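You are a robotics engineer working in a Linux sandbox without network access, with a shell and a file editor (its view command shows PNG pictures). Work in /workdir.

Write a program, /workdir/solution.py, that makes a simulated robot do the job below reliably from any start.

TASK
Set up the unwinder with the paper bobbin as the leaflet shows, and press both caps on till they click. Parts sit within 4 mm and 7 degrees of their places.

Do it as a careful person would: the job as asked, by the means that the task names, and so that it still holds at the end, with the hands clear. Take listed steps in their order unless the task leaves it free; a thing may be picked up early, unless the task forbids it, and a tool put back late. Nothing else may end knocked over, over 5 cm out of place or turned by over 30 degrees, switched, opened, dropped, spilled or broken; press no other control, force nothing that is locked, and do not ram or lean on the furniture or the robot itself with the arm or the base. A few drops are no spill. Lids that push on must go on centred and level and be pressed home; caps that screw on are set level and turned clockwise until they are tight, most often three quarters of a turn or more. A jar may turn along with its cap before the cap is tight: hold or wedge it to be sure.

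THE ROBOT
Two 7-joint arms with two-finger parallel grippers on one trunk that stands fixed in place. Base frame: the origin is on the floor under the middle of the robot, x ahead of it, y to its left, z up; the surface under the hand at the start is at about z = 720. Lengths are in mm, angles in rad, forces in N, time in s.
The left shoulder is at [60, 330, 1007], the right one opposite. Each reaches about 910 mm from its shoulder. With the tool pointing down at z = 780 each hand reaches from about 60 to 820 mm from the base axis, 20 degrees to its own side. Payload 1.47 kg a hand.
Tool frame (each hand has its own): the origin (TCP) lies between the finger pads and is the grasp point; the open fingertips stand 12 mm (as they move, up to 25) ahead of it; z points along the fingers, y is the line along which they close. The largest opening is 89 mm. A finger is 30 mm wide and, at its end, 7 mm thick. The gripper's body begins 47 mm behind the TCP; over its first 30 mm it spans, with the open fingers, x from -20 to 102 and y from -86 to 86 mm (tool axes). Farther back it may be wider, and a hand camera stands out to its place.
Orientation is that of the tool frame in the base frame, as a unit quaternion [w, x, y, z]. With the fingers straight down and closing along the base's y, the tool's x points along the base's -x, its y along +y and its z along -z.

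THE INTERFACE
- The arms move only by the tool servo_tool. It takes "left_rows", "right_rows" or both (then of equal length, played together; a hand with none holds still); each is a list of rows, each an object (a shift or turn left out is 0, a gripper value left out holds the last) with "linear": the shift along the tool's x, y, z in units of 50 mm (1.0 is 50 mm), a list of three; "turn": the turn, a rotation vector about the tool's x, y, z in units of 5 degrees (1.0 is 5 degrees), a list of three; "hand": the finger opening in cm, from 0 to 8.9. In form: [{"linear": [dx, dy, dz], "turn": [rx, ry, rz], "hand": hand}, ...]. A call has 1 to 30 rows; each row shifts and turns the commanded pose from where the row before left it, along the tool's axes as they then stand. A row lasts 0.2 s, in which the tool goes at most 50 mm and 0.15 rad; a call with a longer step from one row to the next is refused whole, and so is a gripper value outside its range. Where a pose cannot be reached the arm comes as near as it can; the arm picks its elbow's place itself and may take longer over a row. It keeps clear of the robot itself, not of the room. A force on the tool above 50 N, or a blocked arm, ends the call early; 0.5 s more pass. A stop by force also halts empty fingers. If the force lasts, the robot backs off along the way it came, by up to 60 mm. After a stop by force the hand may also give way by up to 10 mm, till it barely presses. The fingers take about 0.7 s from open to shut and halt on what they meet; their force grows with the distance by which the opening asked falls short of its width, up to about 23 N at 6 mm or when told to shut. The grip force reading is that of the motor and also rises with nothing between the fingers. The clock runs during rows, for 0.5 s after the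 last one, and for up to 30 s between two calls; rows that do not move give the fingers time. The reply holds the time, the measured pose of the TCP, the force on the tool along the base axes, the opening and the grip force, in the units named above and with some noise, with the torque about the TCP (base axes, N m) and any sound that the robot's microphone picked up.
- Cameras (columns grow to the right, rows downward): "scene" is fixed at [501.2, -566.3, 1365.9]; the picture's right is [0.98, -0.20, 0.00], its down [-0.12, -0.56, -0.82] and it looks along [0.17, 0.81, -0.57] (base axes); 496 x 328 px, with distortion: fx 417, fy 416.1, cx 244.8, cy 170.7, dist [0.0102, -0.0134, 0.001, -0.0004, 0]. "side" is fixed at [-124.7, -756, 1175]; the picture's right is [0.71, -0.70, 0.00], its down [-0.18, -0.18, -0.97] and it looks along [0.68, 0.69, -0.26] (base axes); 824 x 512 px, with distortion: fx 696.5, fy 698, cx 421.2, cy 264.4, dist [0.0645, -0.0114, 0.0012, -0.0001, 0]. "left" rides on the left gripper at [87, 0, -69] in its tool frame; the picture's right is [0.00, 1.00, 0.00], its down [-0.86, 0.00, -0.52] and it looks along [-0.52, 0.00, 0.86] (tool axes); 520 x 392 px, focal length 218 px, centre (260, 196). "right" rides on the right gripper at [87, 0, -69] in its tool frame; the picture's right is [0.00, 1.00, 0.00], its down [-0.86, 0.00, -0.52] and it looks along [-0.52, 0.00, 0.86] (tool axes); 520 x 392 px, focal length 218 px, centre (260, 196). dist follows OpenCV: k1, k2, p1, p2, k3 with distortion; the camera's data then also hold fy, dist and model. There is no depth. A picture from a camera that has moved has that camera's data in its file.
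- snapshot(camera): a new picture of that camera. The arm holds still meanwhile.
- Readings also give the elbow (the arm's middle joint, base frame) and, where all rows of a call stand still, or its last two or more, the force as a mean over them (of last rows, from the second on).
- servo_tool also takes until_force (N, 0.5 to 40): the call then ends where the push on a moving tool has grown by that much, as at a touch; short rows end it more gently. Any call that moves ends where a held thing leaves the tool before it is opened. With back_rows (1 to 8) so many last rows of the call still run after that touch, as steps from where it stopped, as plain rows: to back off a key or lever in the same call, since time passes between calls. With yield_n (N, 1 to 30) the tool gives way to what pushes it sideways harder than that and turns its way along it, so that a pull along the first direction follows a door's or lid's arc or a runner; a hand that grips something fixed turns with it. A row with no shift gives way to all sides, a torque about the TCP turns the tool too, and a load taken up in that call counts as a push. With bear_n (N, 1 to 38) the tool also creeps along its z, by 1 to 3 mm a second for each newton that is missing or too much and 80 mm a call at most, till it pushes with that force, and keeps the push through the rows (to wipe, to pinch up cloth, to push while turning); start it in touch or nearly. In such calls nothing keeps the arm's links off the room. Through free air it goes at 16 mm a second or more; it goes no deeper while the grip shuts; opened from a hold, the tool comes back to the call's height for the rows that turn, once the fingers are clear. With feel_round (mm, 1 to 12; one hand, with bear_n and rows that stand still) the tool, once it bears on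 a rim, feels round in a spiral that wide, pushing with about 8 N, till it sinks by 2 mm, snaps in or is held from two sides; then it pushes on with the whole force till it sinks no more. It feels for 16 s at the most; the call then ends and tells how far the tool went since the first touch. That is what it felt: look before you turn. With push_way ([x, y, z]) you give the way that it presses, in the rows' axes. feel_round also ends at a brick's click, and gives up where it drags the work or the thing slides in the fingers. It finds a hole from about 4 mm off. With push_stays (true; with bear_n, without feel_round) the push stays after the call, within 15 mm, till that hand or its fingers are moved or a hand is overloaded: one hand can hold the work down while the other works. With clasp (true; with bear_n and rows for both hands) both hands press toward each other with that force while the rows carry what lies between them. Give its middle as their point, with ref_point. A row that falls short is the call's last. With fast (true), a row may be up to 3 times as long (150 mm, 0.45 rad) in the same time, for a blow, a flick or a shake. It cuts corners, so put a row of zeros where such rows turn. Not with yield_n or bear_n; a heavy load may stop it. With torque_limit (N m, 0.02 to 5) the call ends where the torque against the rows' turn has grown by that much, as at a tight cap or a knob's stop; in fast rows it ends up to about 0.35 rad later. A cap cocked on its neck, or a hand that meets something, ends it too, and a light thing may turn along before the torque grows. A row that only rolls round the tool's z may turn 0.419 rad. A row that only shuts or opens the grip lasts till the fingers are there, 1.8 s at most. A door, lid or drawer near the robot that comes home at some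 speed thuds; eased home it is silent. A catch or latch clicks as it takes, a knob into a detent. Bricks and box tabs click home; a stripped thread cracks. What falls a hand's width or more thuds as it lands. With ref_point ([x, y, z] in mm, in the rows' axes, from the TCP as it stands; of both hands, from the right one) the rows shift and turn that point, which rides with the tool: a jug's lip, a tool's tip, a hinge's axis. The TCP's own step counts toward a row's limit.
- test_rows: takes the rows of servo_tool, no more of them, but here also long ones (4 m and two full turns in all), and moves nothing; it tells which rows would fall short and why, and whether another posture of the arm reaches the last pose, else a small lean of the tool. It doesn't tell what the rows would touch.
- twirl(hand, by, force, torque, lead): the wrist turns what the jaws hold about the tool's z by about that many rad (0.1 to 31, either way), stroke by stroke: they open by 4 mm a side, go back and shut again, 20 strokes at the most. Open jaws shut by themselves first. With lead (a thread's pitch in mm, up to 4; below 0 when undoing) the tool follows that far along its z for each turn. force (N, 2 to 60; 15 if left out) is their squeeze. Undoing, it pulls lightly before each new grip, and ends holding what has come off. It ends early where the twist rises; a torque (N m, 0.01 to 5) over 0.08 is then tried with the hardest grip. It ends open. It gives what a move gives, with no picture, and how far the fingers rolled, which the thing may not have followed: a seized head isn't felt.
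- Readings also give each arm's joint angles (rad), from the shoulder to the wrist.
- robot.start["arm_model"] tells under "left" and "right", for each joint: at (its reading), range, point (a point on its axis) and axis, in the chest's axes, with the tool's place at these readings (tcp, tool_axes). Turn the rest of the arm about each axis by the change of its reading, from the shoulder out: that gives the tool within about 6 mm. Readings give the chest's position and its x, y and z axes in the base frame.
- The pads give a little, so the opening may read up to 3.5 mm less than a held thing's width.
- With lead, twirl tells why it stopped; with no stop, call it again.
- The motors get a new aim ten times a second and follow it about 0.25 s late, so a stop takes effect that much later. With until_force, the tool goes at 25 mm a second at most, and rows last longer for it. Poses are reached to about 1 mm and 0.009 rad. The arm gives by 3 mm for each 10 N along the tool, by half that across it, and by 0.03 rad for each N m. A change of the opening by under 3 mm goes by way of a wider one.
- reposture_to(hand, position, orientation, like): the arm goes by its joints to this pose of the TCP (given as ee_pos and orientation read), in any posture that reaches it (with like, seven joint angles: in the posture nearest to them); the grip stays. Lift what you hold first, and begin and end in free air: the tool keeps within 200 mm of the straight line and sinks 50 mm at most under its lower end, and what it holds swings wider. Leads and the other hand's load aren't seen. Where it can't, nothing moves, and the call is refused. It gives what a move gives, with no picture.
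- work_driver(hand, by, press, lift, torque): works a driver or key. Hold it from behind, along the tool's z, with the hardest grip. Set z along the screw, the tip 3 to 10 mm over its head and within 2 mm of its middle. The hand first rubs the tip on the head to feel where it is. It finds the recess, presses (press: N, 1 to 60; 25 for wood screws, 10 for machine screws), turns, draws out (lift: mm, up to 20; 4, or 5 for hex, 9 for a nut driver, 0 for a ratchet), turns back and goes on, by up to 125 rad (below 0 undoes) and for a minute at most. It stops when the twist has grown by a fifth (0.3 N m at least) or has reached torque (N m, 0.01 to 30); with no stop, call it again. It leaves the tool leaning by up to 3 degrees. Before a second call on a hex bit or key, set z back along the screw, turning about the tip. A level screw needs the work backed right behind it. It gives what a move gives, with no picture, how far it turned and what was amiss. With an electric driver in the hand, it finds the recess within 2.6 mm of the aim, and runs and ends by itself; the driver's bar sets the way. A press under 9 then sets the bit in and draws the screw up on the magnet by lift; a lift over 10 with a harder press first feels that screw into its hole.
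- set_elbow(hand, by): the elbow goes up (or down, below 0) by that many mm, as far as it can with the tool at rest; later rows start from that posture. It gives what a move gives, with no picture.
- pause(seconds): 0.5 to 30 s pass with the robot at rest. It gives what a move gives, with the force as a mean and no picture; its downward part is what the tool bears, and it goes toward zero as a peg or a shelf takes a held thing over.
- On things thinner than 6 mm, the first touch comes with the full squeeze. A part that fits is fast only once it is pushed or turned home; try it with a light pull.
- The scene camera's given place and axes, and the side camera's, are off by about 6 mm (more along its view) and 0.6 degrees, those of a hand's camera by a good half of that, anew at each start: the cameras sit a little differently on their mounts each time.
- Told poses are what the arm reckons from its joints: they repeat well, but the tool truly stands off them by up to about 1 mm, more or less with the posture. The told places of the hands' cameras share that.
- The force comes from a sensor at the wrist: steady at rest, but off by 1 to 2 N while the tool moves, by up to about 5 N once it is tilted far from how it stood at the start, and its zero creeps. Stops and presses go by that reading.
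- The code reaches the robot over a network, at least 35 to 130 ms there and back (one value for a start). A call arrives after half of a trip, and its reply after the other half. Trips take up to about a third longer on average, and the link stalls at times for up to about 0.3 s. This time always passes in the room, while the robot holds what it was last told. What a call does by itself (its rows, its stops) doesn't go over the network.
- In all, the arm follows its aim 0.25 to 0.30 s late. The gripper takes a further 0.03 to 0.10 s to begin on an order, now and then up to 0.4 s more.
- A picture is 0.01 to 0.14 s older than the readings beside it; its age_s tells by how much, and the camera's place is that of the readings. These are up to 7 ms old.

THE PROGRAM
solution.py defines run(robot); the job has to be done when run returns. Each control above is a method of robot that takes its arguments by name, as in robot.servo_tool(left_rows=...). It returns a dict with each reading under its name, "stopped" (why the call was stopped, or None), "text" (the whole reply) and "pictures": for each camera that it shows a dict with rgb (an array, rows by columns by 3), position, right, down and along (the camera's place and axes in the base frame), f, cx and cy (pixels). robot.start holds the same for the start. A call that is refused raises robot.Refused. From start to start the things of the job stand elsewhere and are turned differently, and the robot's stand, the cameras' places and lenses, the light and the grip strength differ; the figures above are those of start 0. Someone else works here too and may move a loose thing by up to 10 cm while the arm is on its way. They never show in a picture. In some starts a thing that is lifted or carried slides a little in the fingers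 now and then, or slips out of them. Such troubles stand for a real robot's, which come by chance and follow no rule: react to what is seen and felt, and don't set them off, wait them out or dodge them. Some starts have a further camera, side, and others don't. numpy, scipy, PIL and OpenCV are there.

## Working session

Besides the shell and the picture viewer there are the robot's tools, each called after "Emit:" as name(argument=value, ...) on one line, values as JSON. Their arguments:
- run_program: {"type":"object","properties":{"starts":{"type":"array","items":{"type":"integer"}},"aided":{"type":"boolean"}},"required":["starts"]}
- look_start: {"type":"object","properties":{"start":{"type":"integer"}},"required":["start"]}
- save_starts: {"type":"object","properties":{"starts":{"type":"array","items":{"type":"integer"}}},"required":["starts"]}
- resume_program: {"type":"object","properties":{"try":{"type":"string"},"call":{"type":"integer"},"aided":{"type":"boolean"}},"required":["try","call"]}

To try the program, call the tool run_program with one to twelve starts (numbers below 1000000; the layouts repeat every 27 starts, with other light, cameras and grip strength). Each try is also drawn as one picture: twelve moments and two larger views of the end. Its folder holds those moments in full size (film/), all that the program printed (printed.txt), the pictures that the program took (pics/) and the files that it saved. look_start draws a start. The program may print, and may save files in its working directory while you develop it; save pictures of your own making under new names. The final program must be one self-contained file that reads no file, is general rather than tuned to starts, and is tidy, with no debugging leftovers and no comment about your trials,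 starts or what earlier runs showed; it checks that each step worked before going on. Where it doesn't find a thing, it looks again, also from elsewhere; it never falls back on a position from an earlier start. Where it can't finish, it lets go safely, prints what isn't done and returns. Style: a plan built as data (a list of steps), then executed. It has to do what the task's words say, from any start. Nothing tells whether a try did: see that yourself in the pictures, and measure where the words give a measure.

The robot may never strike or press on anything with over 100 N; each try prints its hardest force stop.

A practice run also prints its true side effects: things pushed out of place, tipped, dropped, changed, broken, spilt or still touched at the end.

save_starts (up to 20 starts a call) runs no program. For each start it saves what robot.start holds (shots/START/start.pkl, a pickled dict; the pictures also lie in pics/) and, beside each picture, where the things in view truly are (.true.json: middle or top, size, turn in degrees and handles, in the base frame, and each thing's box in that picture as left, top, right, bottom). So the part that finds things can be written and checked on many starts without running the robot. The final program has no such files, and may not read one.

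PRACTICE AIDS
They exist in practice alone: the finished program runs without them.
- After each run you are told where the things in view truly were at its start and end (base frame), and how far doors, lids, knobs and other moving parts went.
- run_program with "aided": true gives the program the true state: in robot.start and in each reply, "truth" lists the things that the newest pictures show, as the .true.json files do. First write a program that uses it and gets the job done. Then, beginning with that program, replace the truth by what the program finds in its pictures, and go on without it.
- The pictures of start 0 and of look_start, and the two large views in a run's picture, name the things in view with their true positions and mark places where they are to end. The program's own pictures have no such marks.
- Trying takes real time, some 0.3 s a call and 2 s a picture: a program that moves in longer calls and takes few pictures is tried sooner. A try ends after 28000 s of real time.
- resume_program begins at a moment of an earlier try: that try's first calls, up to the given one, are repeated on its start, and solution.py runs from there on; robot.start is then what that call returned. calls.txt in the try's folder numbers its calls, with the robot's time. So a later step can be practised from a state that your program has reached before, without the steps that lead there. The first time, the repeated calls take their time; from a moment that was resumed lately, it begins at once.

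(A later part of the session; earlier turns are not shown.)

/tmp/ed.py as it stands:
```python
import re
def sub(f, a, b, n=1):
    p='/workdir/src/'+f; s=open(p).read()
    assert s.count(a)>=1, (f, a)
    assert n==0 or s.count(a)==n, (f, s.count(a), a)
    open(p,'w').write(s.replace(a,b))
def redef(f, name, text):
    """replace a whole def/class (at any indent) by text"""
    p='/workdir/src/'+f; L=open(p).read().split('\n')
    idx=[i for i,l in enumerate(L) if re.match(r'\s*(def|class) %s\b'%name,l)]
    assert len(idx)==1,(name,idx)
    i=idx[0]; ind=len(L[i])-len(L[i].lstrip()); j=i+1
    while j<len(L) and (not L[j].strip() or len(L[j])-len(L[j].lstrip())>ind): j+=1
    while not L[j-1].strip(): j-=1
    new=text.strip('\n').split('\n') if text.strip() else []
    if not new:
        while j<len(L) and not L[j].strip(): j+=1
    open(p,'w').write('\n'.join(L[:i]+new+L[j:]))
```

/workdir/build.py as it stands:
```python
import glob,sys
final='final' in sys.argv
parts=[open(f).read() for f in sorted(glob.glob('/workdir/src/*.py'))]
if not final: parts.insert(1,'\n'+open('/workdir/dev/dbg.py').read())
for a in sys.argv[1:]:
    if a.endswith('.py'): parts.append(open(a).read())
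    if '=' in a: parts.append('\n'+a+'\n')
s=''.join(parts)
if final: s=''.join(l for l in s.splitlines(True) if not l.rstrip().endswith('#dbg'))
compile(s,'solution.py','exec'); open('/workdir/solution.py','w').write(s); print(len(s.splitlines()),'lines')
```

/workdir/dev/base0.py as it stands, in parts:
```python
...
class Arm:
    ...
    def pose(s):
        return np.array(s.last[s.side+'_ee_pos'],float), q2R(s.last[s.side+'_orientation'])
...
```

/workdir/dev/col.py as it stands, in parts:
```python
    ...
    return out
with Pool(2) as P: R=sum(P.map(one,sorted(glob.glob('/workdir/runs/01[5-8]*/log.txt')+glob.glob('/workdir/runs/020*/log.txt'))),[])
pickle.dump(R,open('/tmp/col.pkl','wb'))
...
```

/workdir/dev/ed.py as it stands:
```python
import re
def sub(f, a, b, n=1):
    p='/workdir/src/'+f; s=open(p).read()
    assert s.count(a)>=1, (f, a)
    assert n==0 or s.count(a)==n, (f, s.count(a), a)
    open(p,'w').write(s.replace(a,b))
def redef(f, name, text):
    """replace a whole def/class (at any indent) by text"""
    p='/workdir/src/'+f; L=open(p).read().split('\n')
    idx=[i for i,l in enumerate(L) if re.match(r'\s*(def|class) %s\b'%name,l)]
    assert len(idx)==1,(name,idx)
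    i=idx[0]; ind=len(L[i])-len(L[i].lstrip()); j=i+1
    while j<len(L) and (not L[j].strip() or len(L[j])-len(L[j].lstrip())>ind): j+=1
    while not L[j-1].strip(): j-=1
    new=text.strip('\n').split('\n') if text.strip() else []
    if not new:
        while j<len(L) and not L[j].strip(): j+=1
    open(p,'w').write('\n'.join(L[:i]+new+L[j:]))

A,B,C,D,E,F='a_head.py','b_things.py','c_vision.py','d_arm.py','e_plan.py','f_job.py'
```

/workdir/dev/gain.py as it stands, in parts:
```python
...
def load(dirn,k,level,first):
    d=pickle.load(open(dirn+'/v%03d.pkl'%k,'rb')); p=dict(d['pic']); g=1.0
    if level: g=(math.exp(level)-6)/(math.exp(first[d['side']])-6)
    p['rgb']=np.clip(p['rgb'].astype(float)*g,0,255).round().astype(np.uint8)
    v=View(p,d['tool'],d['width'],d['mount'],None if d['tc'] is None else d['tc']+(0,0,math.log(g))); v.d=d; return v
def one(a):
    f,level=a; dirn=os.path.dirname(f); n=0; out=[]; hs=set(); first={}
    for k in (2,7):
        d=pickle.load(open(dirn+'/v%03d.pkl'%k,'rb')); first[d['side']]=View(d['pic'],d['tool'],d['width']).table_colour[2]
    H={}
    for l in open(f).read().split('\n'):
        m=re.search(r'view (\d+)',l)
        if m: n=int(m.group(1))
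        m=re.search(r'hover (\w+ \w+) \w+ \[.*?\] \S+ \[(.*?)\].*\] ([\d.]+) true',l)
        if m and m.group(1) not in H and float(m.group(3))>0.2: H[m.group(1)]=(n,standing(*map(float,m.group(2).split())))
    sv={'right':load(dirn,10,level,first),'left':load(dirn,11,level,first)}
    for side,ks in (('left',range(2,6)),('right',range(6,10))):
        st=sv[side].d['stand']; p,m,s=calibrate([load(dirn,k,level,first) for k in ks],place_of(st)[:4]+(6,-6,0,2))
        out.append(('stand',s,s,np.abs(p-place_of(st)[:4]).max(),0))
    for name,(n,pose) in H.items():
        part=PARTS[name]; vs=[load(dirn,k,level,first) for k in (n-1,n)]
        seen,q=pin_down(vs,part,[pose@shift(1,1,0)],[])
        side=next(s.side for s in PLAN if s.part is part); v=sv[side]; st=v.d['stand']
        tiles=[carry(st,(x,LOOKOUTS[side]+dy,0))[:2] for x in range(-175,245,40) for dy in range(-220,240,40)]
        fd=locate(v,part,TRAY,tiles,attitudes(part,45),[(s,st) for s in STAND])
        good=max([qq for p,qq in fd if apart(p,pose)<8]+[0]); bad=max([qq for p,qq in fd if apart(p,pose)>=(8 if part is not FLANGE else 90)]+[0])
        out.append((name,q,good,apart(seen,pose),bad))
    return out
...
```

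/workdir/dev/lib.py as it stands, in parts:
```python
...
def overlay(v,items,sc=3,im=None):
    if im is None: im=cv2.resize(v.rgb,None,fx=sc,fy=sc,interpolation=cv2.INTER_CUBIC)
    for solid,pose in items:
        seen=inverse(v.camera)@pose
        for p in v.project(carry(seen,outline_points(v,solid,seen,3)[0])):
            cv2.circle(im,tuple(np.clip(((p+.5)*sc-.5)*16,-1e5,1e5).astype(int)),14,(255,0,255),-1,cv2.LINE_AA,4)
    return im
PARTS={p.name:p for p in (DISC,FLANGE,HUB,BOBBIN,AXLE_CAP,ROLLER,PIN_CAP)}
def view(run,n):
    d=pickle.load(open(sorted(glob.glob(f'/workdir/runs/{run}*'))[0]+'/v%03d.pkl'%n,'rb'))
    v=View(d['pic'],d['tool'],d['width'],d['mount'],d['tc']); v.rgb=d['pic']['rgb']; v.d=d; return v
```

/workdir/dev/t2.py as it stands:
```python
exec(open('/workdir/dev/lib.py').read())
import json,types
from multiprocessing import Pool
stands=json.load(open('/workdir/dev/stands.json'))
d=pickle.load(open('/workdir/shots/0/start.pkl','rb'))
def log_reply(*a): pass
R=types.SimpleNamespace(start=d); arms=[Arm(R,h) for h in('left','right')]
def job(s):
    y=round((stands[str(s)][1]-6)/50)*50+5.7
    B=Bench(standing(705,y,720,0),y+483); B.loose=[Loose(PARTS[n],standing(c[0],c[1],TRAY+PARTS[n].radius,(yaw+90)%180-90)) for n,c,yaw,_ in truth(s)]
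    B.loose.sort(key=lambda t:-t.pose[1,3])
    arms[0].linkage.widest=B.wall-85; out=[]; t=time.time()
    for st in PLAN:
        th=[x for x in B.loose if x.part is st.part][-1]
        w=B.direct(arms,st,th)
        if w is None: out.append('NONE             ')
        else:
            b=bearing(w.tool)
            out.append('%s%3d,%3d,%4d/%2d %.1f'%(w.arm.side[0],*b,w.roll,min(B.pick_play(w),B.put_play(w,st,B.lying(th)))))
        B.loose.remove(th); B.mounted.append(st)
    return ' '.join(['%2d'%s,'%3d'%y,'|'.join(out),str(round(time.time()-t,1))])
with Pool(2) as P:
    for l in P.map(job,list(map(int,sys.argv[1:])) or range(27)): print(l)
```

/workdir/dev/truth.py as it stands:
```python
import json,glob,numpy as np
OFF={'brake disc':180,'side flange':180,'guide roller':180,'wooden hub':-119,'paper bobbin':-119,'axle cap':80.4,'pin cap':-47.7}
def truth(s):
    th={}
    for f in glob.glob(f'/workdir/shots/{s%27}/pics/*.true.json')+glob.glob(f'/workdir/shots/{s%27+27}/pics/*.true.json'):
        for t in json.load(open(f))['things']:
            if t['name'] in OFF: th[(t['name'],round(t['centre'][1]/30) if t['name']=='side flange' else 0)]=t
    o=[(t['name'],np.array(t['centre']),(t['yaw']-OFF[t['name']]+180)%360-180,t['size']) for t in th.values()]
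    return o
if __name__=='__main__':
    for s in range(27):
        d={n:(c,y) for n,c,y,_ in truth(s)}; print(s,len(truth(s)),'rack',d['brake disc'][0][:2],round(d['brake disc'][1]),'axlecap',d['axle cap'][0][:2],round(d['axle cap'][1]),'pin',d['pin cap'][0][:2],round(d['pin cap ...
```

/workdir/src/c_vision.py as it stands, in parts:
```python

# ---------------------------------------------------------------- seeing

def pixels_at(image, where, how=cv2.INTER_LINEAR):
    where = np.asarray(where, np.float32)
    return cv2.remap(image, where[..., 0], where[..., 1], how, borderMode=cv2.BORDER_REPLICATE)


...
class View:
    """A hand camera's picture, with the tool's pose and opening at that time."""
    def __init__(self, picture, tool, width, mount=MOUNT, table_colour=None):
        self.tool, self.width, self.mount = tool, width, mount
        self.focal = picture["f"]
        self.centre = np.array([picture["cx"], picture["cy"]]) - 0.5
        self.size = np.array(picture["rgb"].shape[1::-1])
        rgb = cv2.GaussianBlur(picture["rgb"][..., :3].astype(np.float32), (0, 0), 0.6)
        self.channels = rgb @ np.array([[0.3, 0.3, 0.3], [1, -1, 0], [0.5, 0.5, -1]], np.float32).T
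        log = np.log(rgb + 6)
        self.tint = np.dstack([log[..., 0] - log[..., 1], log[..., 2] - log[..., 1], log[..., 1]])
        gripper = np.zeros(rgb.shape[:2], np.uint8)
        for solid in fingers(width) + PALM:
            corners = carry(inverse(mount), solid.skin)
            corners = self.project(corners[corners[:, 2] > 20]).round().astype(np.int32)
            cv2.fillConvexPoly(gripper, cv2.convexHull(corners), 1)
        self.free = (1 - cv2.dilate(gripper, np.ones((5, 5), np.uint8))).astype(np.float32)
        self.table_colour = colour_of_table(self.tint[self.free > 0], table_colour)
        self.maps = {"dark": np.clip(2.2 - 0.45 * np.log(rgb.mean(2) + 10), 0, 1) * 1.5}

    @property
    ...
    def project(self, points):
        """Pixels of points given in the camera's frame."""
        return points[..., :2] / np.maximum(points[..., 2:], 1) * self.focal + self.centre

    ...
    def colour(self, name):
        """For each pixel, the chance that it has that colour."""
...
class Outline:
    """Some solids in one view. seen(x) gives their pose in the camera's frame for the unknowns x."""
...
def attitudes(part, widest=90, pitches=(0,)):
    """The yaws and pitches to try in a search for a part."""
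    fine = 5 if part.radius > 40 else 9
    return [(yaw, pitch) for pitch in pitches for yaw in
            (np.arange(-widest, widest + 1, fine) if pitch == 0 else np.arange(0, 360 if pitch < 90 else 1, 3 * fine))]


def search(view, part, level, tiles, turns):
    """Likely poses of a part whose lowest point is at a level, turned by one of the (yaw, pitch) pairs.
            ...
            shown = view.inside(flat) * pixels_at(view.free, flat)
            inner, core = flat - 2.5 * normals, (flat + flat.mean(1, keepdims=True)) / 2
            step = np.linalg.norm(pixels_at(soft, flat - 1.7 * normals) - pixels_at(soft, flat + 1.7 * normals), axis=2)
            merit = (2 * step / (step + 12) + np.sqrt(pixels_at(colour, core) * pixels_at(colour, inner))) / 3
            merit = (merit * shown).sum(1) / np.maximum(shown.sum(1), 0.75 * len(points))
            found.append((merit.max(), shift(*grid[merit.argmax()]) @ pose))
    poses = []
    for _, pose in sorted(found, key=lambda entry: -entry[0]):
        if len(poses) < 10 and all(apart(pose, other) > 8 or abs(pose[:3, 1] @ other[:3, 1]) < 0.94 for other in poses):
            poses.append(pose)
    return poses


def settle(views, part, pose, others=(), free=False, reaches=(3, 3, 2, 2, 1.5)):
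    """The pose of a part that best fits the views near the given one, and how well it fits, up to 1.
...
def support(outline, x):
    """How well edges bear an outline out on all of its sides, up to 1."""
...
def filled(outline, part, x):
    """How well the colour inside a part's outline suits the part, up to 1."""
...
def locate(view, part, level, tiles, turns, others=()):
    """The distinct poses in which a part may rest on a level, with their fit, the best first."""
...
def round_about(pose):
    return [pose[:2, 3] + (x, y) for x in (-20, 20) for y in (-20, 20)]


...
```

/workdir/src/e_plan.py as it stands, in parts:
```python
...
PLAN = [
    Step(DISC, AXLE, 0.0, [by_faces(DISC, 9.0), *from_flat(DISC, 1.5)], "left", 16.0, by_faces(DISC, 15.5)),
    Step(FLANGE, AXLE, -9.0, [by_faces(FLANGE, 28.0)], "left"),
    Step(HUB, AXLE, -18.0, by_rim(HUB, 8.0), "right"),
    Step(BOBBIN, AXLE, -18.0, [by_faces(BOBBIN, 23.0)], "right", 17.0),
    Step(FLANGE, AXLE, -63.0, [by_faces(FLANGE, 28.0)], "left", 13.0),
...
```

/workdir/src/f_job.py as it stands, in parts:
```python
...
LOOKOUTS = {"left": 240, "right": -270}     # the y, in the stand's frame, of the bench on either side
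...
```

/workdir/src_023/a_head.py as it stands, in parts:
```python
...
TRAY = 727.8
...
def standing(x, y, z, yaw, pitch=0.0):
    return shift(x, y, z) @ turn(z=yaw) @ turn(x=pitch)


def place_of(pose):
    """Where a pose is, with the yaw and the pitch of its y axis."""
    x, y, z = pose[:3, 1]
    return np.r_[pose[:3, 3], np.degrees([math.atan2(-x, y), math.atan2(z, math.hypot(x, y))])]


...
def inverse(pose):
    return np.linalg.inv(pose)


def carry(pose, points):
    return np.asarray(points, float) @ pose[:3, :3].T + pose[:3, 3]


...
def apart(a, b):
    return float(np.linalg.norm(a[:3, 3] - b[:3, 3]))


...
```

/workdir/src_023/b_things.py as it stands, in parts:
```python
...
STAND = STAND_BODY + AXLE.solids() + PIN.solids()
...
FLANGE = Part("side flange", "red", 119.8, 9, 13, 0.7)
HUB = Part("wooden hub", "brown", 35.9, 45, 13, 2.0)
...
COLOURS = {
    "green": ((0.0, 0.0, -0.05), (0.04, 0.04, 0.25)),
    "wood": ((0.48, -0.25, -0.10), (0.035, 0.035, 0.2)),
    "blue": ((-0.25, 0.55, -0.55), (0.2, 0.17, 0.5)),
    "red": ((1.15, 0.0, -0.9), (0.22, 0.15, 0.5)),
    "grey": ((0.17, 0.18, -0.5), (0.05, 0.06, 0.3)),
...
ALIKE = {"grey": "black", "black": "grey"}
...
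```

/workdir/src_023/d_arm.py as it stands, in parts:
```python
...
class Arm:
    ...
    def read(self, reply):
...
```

```bash
cd /workdir && cat > /tmp/a.py <<'EOF'
exec(open('/workdir/dev/lib.py').read())
rows=[]
for run,p in (('020_start200',(617.1,-63.6,745.7,7)),('020_start201',(618.3,-176.3,745.8,-7.5)),('024_start125',(594.4,-116.8,745.8,30.1)),('020_start209',(615.1,37.6,745.7,-21.4)),('020_start211',(663.9,4.9,745.7,3.5))):
    v=view(run,10); pose=standing(*p); c=v.project(carry(inverse(v.camera),pose[:3,3])).astype(int)
    sl=(slice(c[1]-36,c[1]+36),slice(c[0]-38,c[0]+38))
    o=Outline(v,[HUB.solid],'brown',lambda x:inverse(v.camera)@pose)
    print(run,support(o,0),filled(o,HUB,0),settle([v],HUB,pose)[1],place_of(settle([v],HUB,pose)[0]),[round(apart(q,pose),1) for q in search(v,HUB,TRAY,round_about(pose),attitudes(HUB,45))])
    ov=overlay(v,[(HUB.solid,pose)],4)
    a=cv2.resize(v.rgb[sl],None,fx=4,fy=4,interpolation=cv2.INTER_CUBIC)
    b=ov[sl[0].start*4:sl[0].stop*4,sl[1].start*4:sl[1].stop*4]
    m=cv2.resize((v.colour('brown')[sl]*255).astype(np.uint8),None,fx=4,fy=4)
    rows.append(np.vstack([a,b,np.dstack([m]*3)]))
Image.fromarray(np.hstack(rows)).save('m1.png')
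EOF
python3 /tmp/a.py
```

```text
020_start200 0.22934548332262722 1.0 0.22344034273523597 [618.   -65.48 745.7    4.14  -0.  ] [14.8, 8.6, 8.5, 14.8, 11.1, 3.8, 1.8, 6.2, 6.7]
020_start201 0.33374191440209755 0.7973787614277431 0.3035587823684553 [ 619.76 -176.52  745.8    -7.96   -0.  ] [22.3, 20.8, 21.8, 16.9, 1.4, 8.5, 11.6, 11.6, 16.6, 20.4]
024_start125 0.24999409227032057 1.0 0.36027129703992966 [ 593.91 -115.63  745.8    30.08    0.  ] [3.6, 13.6, 6.9, 6.1, 11.7, 42.8, 16.1, 6.1, 2.1, 15.4]
020_start209 0.28652912458475027 1.0 0.37489083749970153 [615.24  38.58 745.7  -21.97   0.  ] [6.9, 9.2, 6.1, 2.1, 8.8, 11.5, 9.2, 2.1, 11.6, 11.6]
020_start211 0.33843087943732936 1.0 0.3668113739183992 [664.52   5.02 745.7    3.12   0.  ] [6.1, 10.8, 7.2, 7.2, 8.8, 9.2, 1.8, 9.1]
```

View /workdir/m1.png

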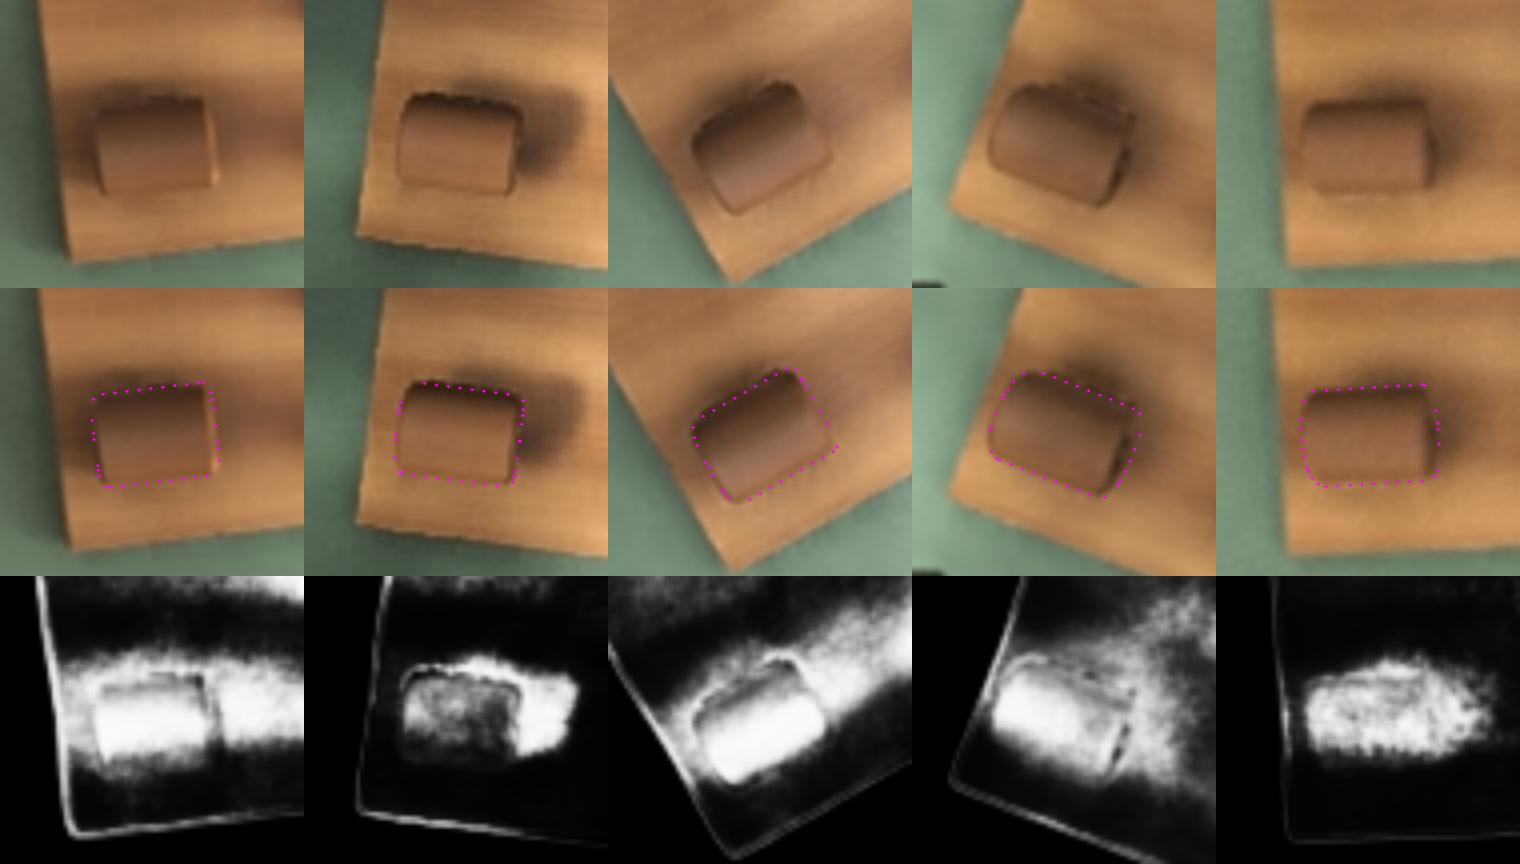

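```bash
cd /workdir && cat > /tmp/e3.py <<'EOF'
exec(open('/workdir/dev/ed.py').read())
sub(C,'''        self.channels = rgb @ np.array([[0.3, 0.3, 0.3], [1, -1, 0], [0.5, 0.5, -1]], np.float32).T
        log = np.log(rgb + 6)
        self.tint = np.dstack([log[..., 0] - log[..., 1], log[..., 2] - log[..., 1], log[..., 1]])
''','''        self.logs = red, green, blue = cv2.split(np.log(rgb + 6))
        self.tint = np.dstack([red - green, blue - green, green])
''')
sub(C,'''        self.maps = {"dark": np.clip(2.2 - 0.45 * np.log(rgb.mean(2) + 10), 0, 1) * 1.5}
''','''        rgb *= max(1.0, 135 / math.exp(self.table_colour[2]))
        self.channels = rgb @ np.array([[0.3, 0.3, 0.3], [1, -1, 0], [0.5, 0.5, -1]], np.float32).T
        self.maps = {"dark": np.clip(2.2 - 0.45 * np.log(rgb.mean(2) + 10), 0, 1) * 1.5}
''')
redef(C,'colour','''
    def odds(self, mean, spread):
        """How well each pixel suits a colour. A channel that is at its limit may truly be higher."""
        redder, bluer, bright = np.float32(mean) + self.table_colour
        red, green, blue = self.logs
        green = np.where(green > SATURATED, np.maximum(green, blue - bluer), green)
        red = np.where(red > SATURATED, np.maximum(red, green + redder), red)
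        misses = (red - green - redder, blue - green - bluer, green - bright)
        squares = sum((miss / width) ** 2 for miss, width in zip(misses, spread))
        return (1 + squares / 5) ** -4 / math.sqrt(math.prod(spread))

    def colour(self, name):
        """For each pixel, the chance that it has that colour."""
        if name not in self.maps:
            odds = {other: self.odds(*colour) for other, colour in COLOURS.items()}
            total = sum(odds.values()) + 0.005
            self.maps.update({other: odds[other] / (total - odds.get(ALIKE.get(other), 0)) for other in odds})
        return self.maps[name]
''')
sub(C,'''def pixels_at(''','''SATURATED = math.log(255)


def pixels_at(''')
sub(C,'''# ---------------------------------------------------------------- seeing

''','''# ---------------------------------------------------------------- seeing

''')
sub(C,"if len(poses) < 10 and all","if len(poses) < 25 and all")
EOF
python3 /tmp/e3.py; time python3 dev/gain.py 0 5.3 5.45 3.9
```

```text
level 0.0
  stand         hover [0.91 0.93] survey [0.91 0.92 0.93] miss 0.1  wrong first 0, false 0.00
  brake disc    hover [0.49 0.56] survey [0.48 0.66 0.7 ] miss 0.1  wrong first 0, false 0.28
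  side flange   hover [0.44 0.58] survey [0.48 0.55 0.58] miss 0.1  wrong first 0, false 0.17
  wooden hub    hover [0.3  0.47] survey [0.   0.27 0.41] miss 0.1  wrong first 2, false 0.20
  paper bobbin  hover [0.34 0.57] survey [0.46 0.67 0.8 ] miss 0.3  wrong first 0, false 0.23
  axle cap      hover [0.59 0.71] survey [0.61 0.7  0.8 ] miss 0.1  wrong first 0, false 0.19
  guide roller  hover [0.81 0.86] survey [0.49 0.8  0.88] miss 0.1  wrong first 0, false 0.34
  pin cap       hover [0.57 0.66] survey [0.41 0.52 0.56] miss 0.1  wrong first 0, false 0.08
level 5.3
  stand         hover [0.92 0.94] survey [0.92 0.93 0.94] miss 0.1  wrong first 0, false 0.00
  brake disc    hover [0.52 0.59] survey [0.53 0.69 0.72] miss 0.1  wrong first 0, false 0.28
  side flange   hover [0.47 0.6 ] survey [0.52 0.57 0.59] miss 0.4  wrong first 0, false 0.21
  wooden hub    hover [0.36 0.54] survey [0.   0.41 0.51] miss 0.1  wrong first 1, false 0.38
  paper bobbin  hover [0.45 0.52] survey [0.49 0.66 0.78] miss 1.2  wrong first 0, false 0.47
  axle cap      hover [0.58 0.65] survey [0.55 0.7  0.75] miss 0.5  wrong first 0, false 0.18
  guide roller  hover [0.83 0.86] survey [0.55 0.78 0.82] miss 0.2  wrong first 0, false 0.34
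  pin cap       hover [0.56 0.63] survey [0.19 0.43 0.53] miss 0.5  wrong first 0, false 0.09
level 5.45
  stand         hover [0.9  0.93] survey [0.9  0.92 0.93] miss 0.2  wrong first 0, false 0.00
  brake disc    hover [0.53 0.6 ] survey [0.54 0.7  0.74] miss 0.1  wrong first 0, false 0.37
  side flange   hover [0.48 0.58] survey [0.48 0.59 0.6 ] miss 0.6  wrong first 0, false 0.20
  wooden hub    hover [0.32 0.54] survey [0.35 0.42 0.49] miss 0.2  wrong first 0, false 0.48
  paper bobbin  hover [0.38 0.49] survey [0.45 0.74 0.78] miss 1.5  wrong first 0, false 0.39
  axle cap      hover [0.47 0.67] survey [0.52 0.66 0.77] miss 0.5  wrong first 0, false 0.22
  guide roller  hover [0.4  0.82] survey [0.56 0.66 0.76] miss 0.2  wrong first 0, false 0.31
  pin cap       hover [0.37 0.55] survey [0.14 0.37 0.43] miss 4.0  wrong first 0, false 0.10
level 3.9
  stand         hover [0.88 0.91] survey [0.88 0.9  0.91] miss 0.2  wrong first 0, false 0.00
  brake disc    hover [0.49 0.51] survey [0.5  0.63 0.65] miss 0.1  wrong first 0, false 0.26
  side flange   hover [0.42 0.56] survey [0.47 0.53 0.56] miss 0.1  wrong first 0, false 0.19
  wooden hub    hover [0.2  0.39] survey [0.   0.26 0.36] miss 0.1  wrong first 2, false 0.21
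  paper bobbin  hover [0.36 0.51] survey [0.38 0.64 0.74] miss 0.7  wrong first 0, false 0.28
  axle cap      hover [0.53 0.69] survey [0.6  0.67 0.78] miss 0.2  wrong first 0, false 0.25
  guide roller  hover [0.79 0.83] survey [0.48 0.78 0.86] miss 0.1  wrong first 0, false 0.33
  pin cap       hover [0.52 0.63] survey [0.36 0.5  0.56] miss 0.1  wrong first 0, false 0.09
real	1m46.626s
user	3m12.428s
sys	0m2.323s
```

```bash
cd /workdir && cat > dev/hubs.py <<'EOF'
exec(open('/workdir/dev/lib.py').read())
import re,os
from multiprocessing import Pool
SRC=open('/workdir/src/c_vision.py').read()
def one(a):
    f,var=a; dirn=os.path.dirname(f); s=SRC
    for x,y in var: assert x in s,x; s=s.replace(x,y)
    exec(s,globals()); H={}; out=[]
    txt=open(f).read()
    for l in txt.split('\n'):
        m=re.search(r'hover (\w+ \w+) \w+ \[.*?\] \S+ \[(.*?)\].*\] ([\d.]+) true',l)
        if m and m.group(1) not in H and float(m.group(3))>0.2: H[m.group(1)]=standing(*map(float,m.group(2).split()))
    for name in NAMES:
        if name not in H or not os.path.exists(dirn+'/v011.pkl'): continue
        part=PARTS[name]; pose=H[name]; side=next(s.side for s in PLAN if s.part is part)
        d=pickle.load(open(dirn+'/v%03d.pkl'%(10 if side=='right' else 11),'rb'))
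        if d['side']!=side or d['stand'] is None: continue
        v=View(d['pic'],d['tool'],d['width'],d['mount'],d['tc']); st=d['stand']
        tiles=[carry(st,(x,LOOKOUTS[side]+dy,0))[:2] for x in range(-175,245,40) for dy in range(-220,240,40)]
        fd=locate(v,part,TRAY,tiles,attitudes(part,45),[(s,st) for s in STAND])
        good=max([qq for p,qq in fd if apart(p,pose)<8]+[0]); bad=max([qq for p,qq in fd if apart(p,pose)>=(8 if part is not FLANGE else 90)]+[0])
        out.append((name,dirn.split('/')[-1],good,bad))
    return out
fs=sorted(glob.glob('/workdir/runs/01[5-8]*/log.txt')+glob.glob('/workdir/runs/02[04]*/log.txt'))
NAMES=eval(sys.argv[1])
for var in eval(sys.argv[2]):
    t=time.time()
    with Pool(2) as P: R=sum(P.map(one,[(f,var) for f in fs],1),[])
    print(var,'%.0fs'%(time.time()-t))
    for name in NAMES:
        r=[x for x in R if x[0]==name]; print('  ',name,len(r),np.percentile([x[2] for x in r],[10,25,50]),[(x[1],round(x[2],2),round(x[3],2)) for x in r if x[2]<=max(x[3],0.2)],flush=True)
EOF
python3 dev/hubs.py "['wooden hub']" "[[],[('step + 12','step + 5')],[('step + 12','step + 3')],[('1.7 * normals','1.2 * normals'),('step + 12','step + 4')]]"
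```

```text
[] 19s
   wooden hub 60 [0.3  0.35 0.4 ] [('020_start200', 0, 0.17), ('020_start201', 0.14, 0.19)]
[('step + 12', 'step + 5')] 20s
   wooden hub 60 [0.3  0.35 0.42] [('020_start200', 0.16, 0.16), ('020_start201', 0.14, 0.19)]
[('step + 12', 'step + 3')] 20s
   wooden hub 60 [0.3  0.34 0.41] [('016_start23', 0.2, 0.1), ('020_start200', 0.16, 0.16)]
[('1.7 * normals', '1.2 * normals'), ('step + 12', 'step + 4')] 19s
   wooden hub 60 [0.3  0.35 0.42] [('020_start200', 0.17, 0.16)]
```

```bash
cd /workdir && python3 dev/hubs.py "list(PARTS)" "[[],[('1.7 * normals','1.3 * normals'),('step + 12','step + 6')]]"
```

```text
[] 126s
   brake disc 63 [0.65 0.69 0.72] []
   side flange 62 [0.48 0.57 0.62] []
   wooden hub 60 [0.3  0.35 0.4 ] [('020_start200', 0, 0.17), ('020_start201', 0.14, 0.19)]
   paper bobbin 57 [0.41 0.6  0.74] []
   axle cap 54 [0.63 0.68 0.75] [('015_start13', 0, 0.74), ('016_start22', 0, 0.77), ('017_start106', 0, 0.66)]
   guide roller 51 [0.73 0.8  0.85] [('024_start126', 0.32, 0.32)]
   pin cap 51 [0.48 0.59 0.73] [('017_start106', 0, 0.68)]
[('1.7 * normals', '1.3 * normals'), ('step + 12', 'step + 6')] 118s
   brake disc 63 [0.65 0.69 0.72] []
   side flange 62 [0.48 0.57 0.62] []
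   wooden hub 60 [0.3  0.35 0.42] [('020_start200', 0, 0.17), ('020_start201', 0.14, 0.19)]
   paper bobbin 57 [0.41 0.6  0.73] []
   axle cap 54 [0.63 0.69 0.75] [('015_start13', 0, 0.74), ('016_start22', 0, 0.77), ('017_start106', 0, 0.66)]
   guide roller 51 [0.73 0.8  0.85] [('024_start126', 0.32, 0.32)]
   pin cap 51 [0.48 0.59 0.73] [('017_start106', 0, 0.68)]
```

```bash
cd /workdir && tail -5 solution.py; python3 dev/t2.py 2>&1 | tail -8
```

```text
            job.park()

DROP={0:.35,1:.35,2:.35,3:.35,4:.35,5:.35,6:.35,7:.35}

ROLL=0.2
19 205 l  0,-24,   0/25 1.0|l  0,-24,   0/25 1.0|r  0,  0,-114/45 1.0|r-10,-22, -24/35 1.0|l  0,-24,   0/25 1.0|r  0,  0,-114/35 1.0|l  0,  0, -89/35 1.0|r  0,  0,-114/25 1.0 2.0
20 205 l  0,-14,   1/25 1.0|l  0,-24,   1/25 1.0|r  0,  0,-111/45 1.0|r -8,-23, -21/35 1.0|l  0,-24,   1/25 1.0|r  0,  0,-110/35 1.0|l  0,  0, -88/35 1.0|r  0,  0,-111/25 1.0 2.4
21  55 l  0,-14,  -2/25 1.0|l  0,-24,  -2/25 1.0|r  0,  0,-112/25 1.0|r -9,-23, -22/25 1.0|l  0,-24,  -2/25 1.0|r  0,  0,-111/25 1.0|l  0,  0, -92/25 1.0|r  0,  0,-111/25 1.0 1.7
22 205 l  0,-14,  -3/25 1.0|l -1,-24,  -3/25 1.0|r  4,  0, -87/35 1.0|r  1,-34,   2/35 1.0|l -1,-24,  -3/25 1.0|r  0, -7, -86/35 1.0|l  0,  0, -93/35 1.0|r  0,  0, -87/25 1.0 2.7
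23 205 l 10,-22,  26/25 1.0|l 10,-22,  26/25 1.0|r  0,  0,-103/45 1.0|r -5,-24, -13/35 1.0|l 10,-22,  26/25 1.0|r  0,  0,-103/35 1.0|l  0,  0, -64/35 1.0|r  0,  0,-103/25 1.0 2.0
24  55 l  3,-14,  13/25 1.0|l  5,-24,  13/25 1.0|NONE             |r  8,-23,  19/25 1.0|l  5,-24,  13/25 1.0|r  0,  0, -70/25 1.0|l  0,  0, -77/25 1.0|r  0,  0, -71/25 1.0 4.6
25 205 l-12,-21, -31/25 1.0|l-12,-21, -31/25 1.0|r 14, -4,-108/25 1.0|r-13,-42, -18/35 1.0|l-12,-21, -31/25 1.0|r  9, -2,-107/25 1.0|l  0,  0,-121/35 1.0|r  0,  0,-108/25 1.0 2.7
26 105 l  1,-24,   3/25 1.0|l  1,-24,   3/25 1.0|r  0,  0, -88/25 1.0|r  0,-24,   1/25 1.0|l  1,-24,   3/25 1.0|r  0,  0, -88/25 1.0|l  0,  0, -86/25 1.0|r  0,  0, -88/25 1.0 1.6
```

```bash
cd /workdir && python3 build.py "DROP={0:.35,1:.35,2:.35,3:.35,4:.35,5:.35,6:.35,7:.35}" "ROLL=0.2"
```

```text
1872 lines
```

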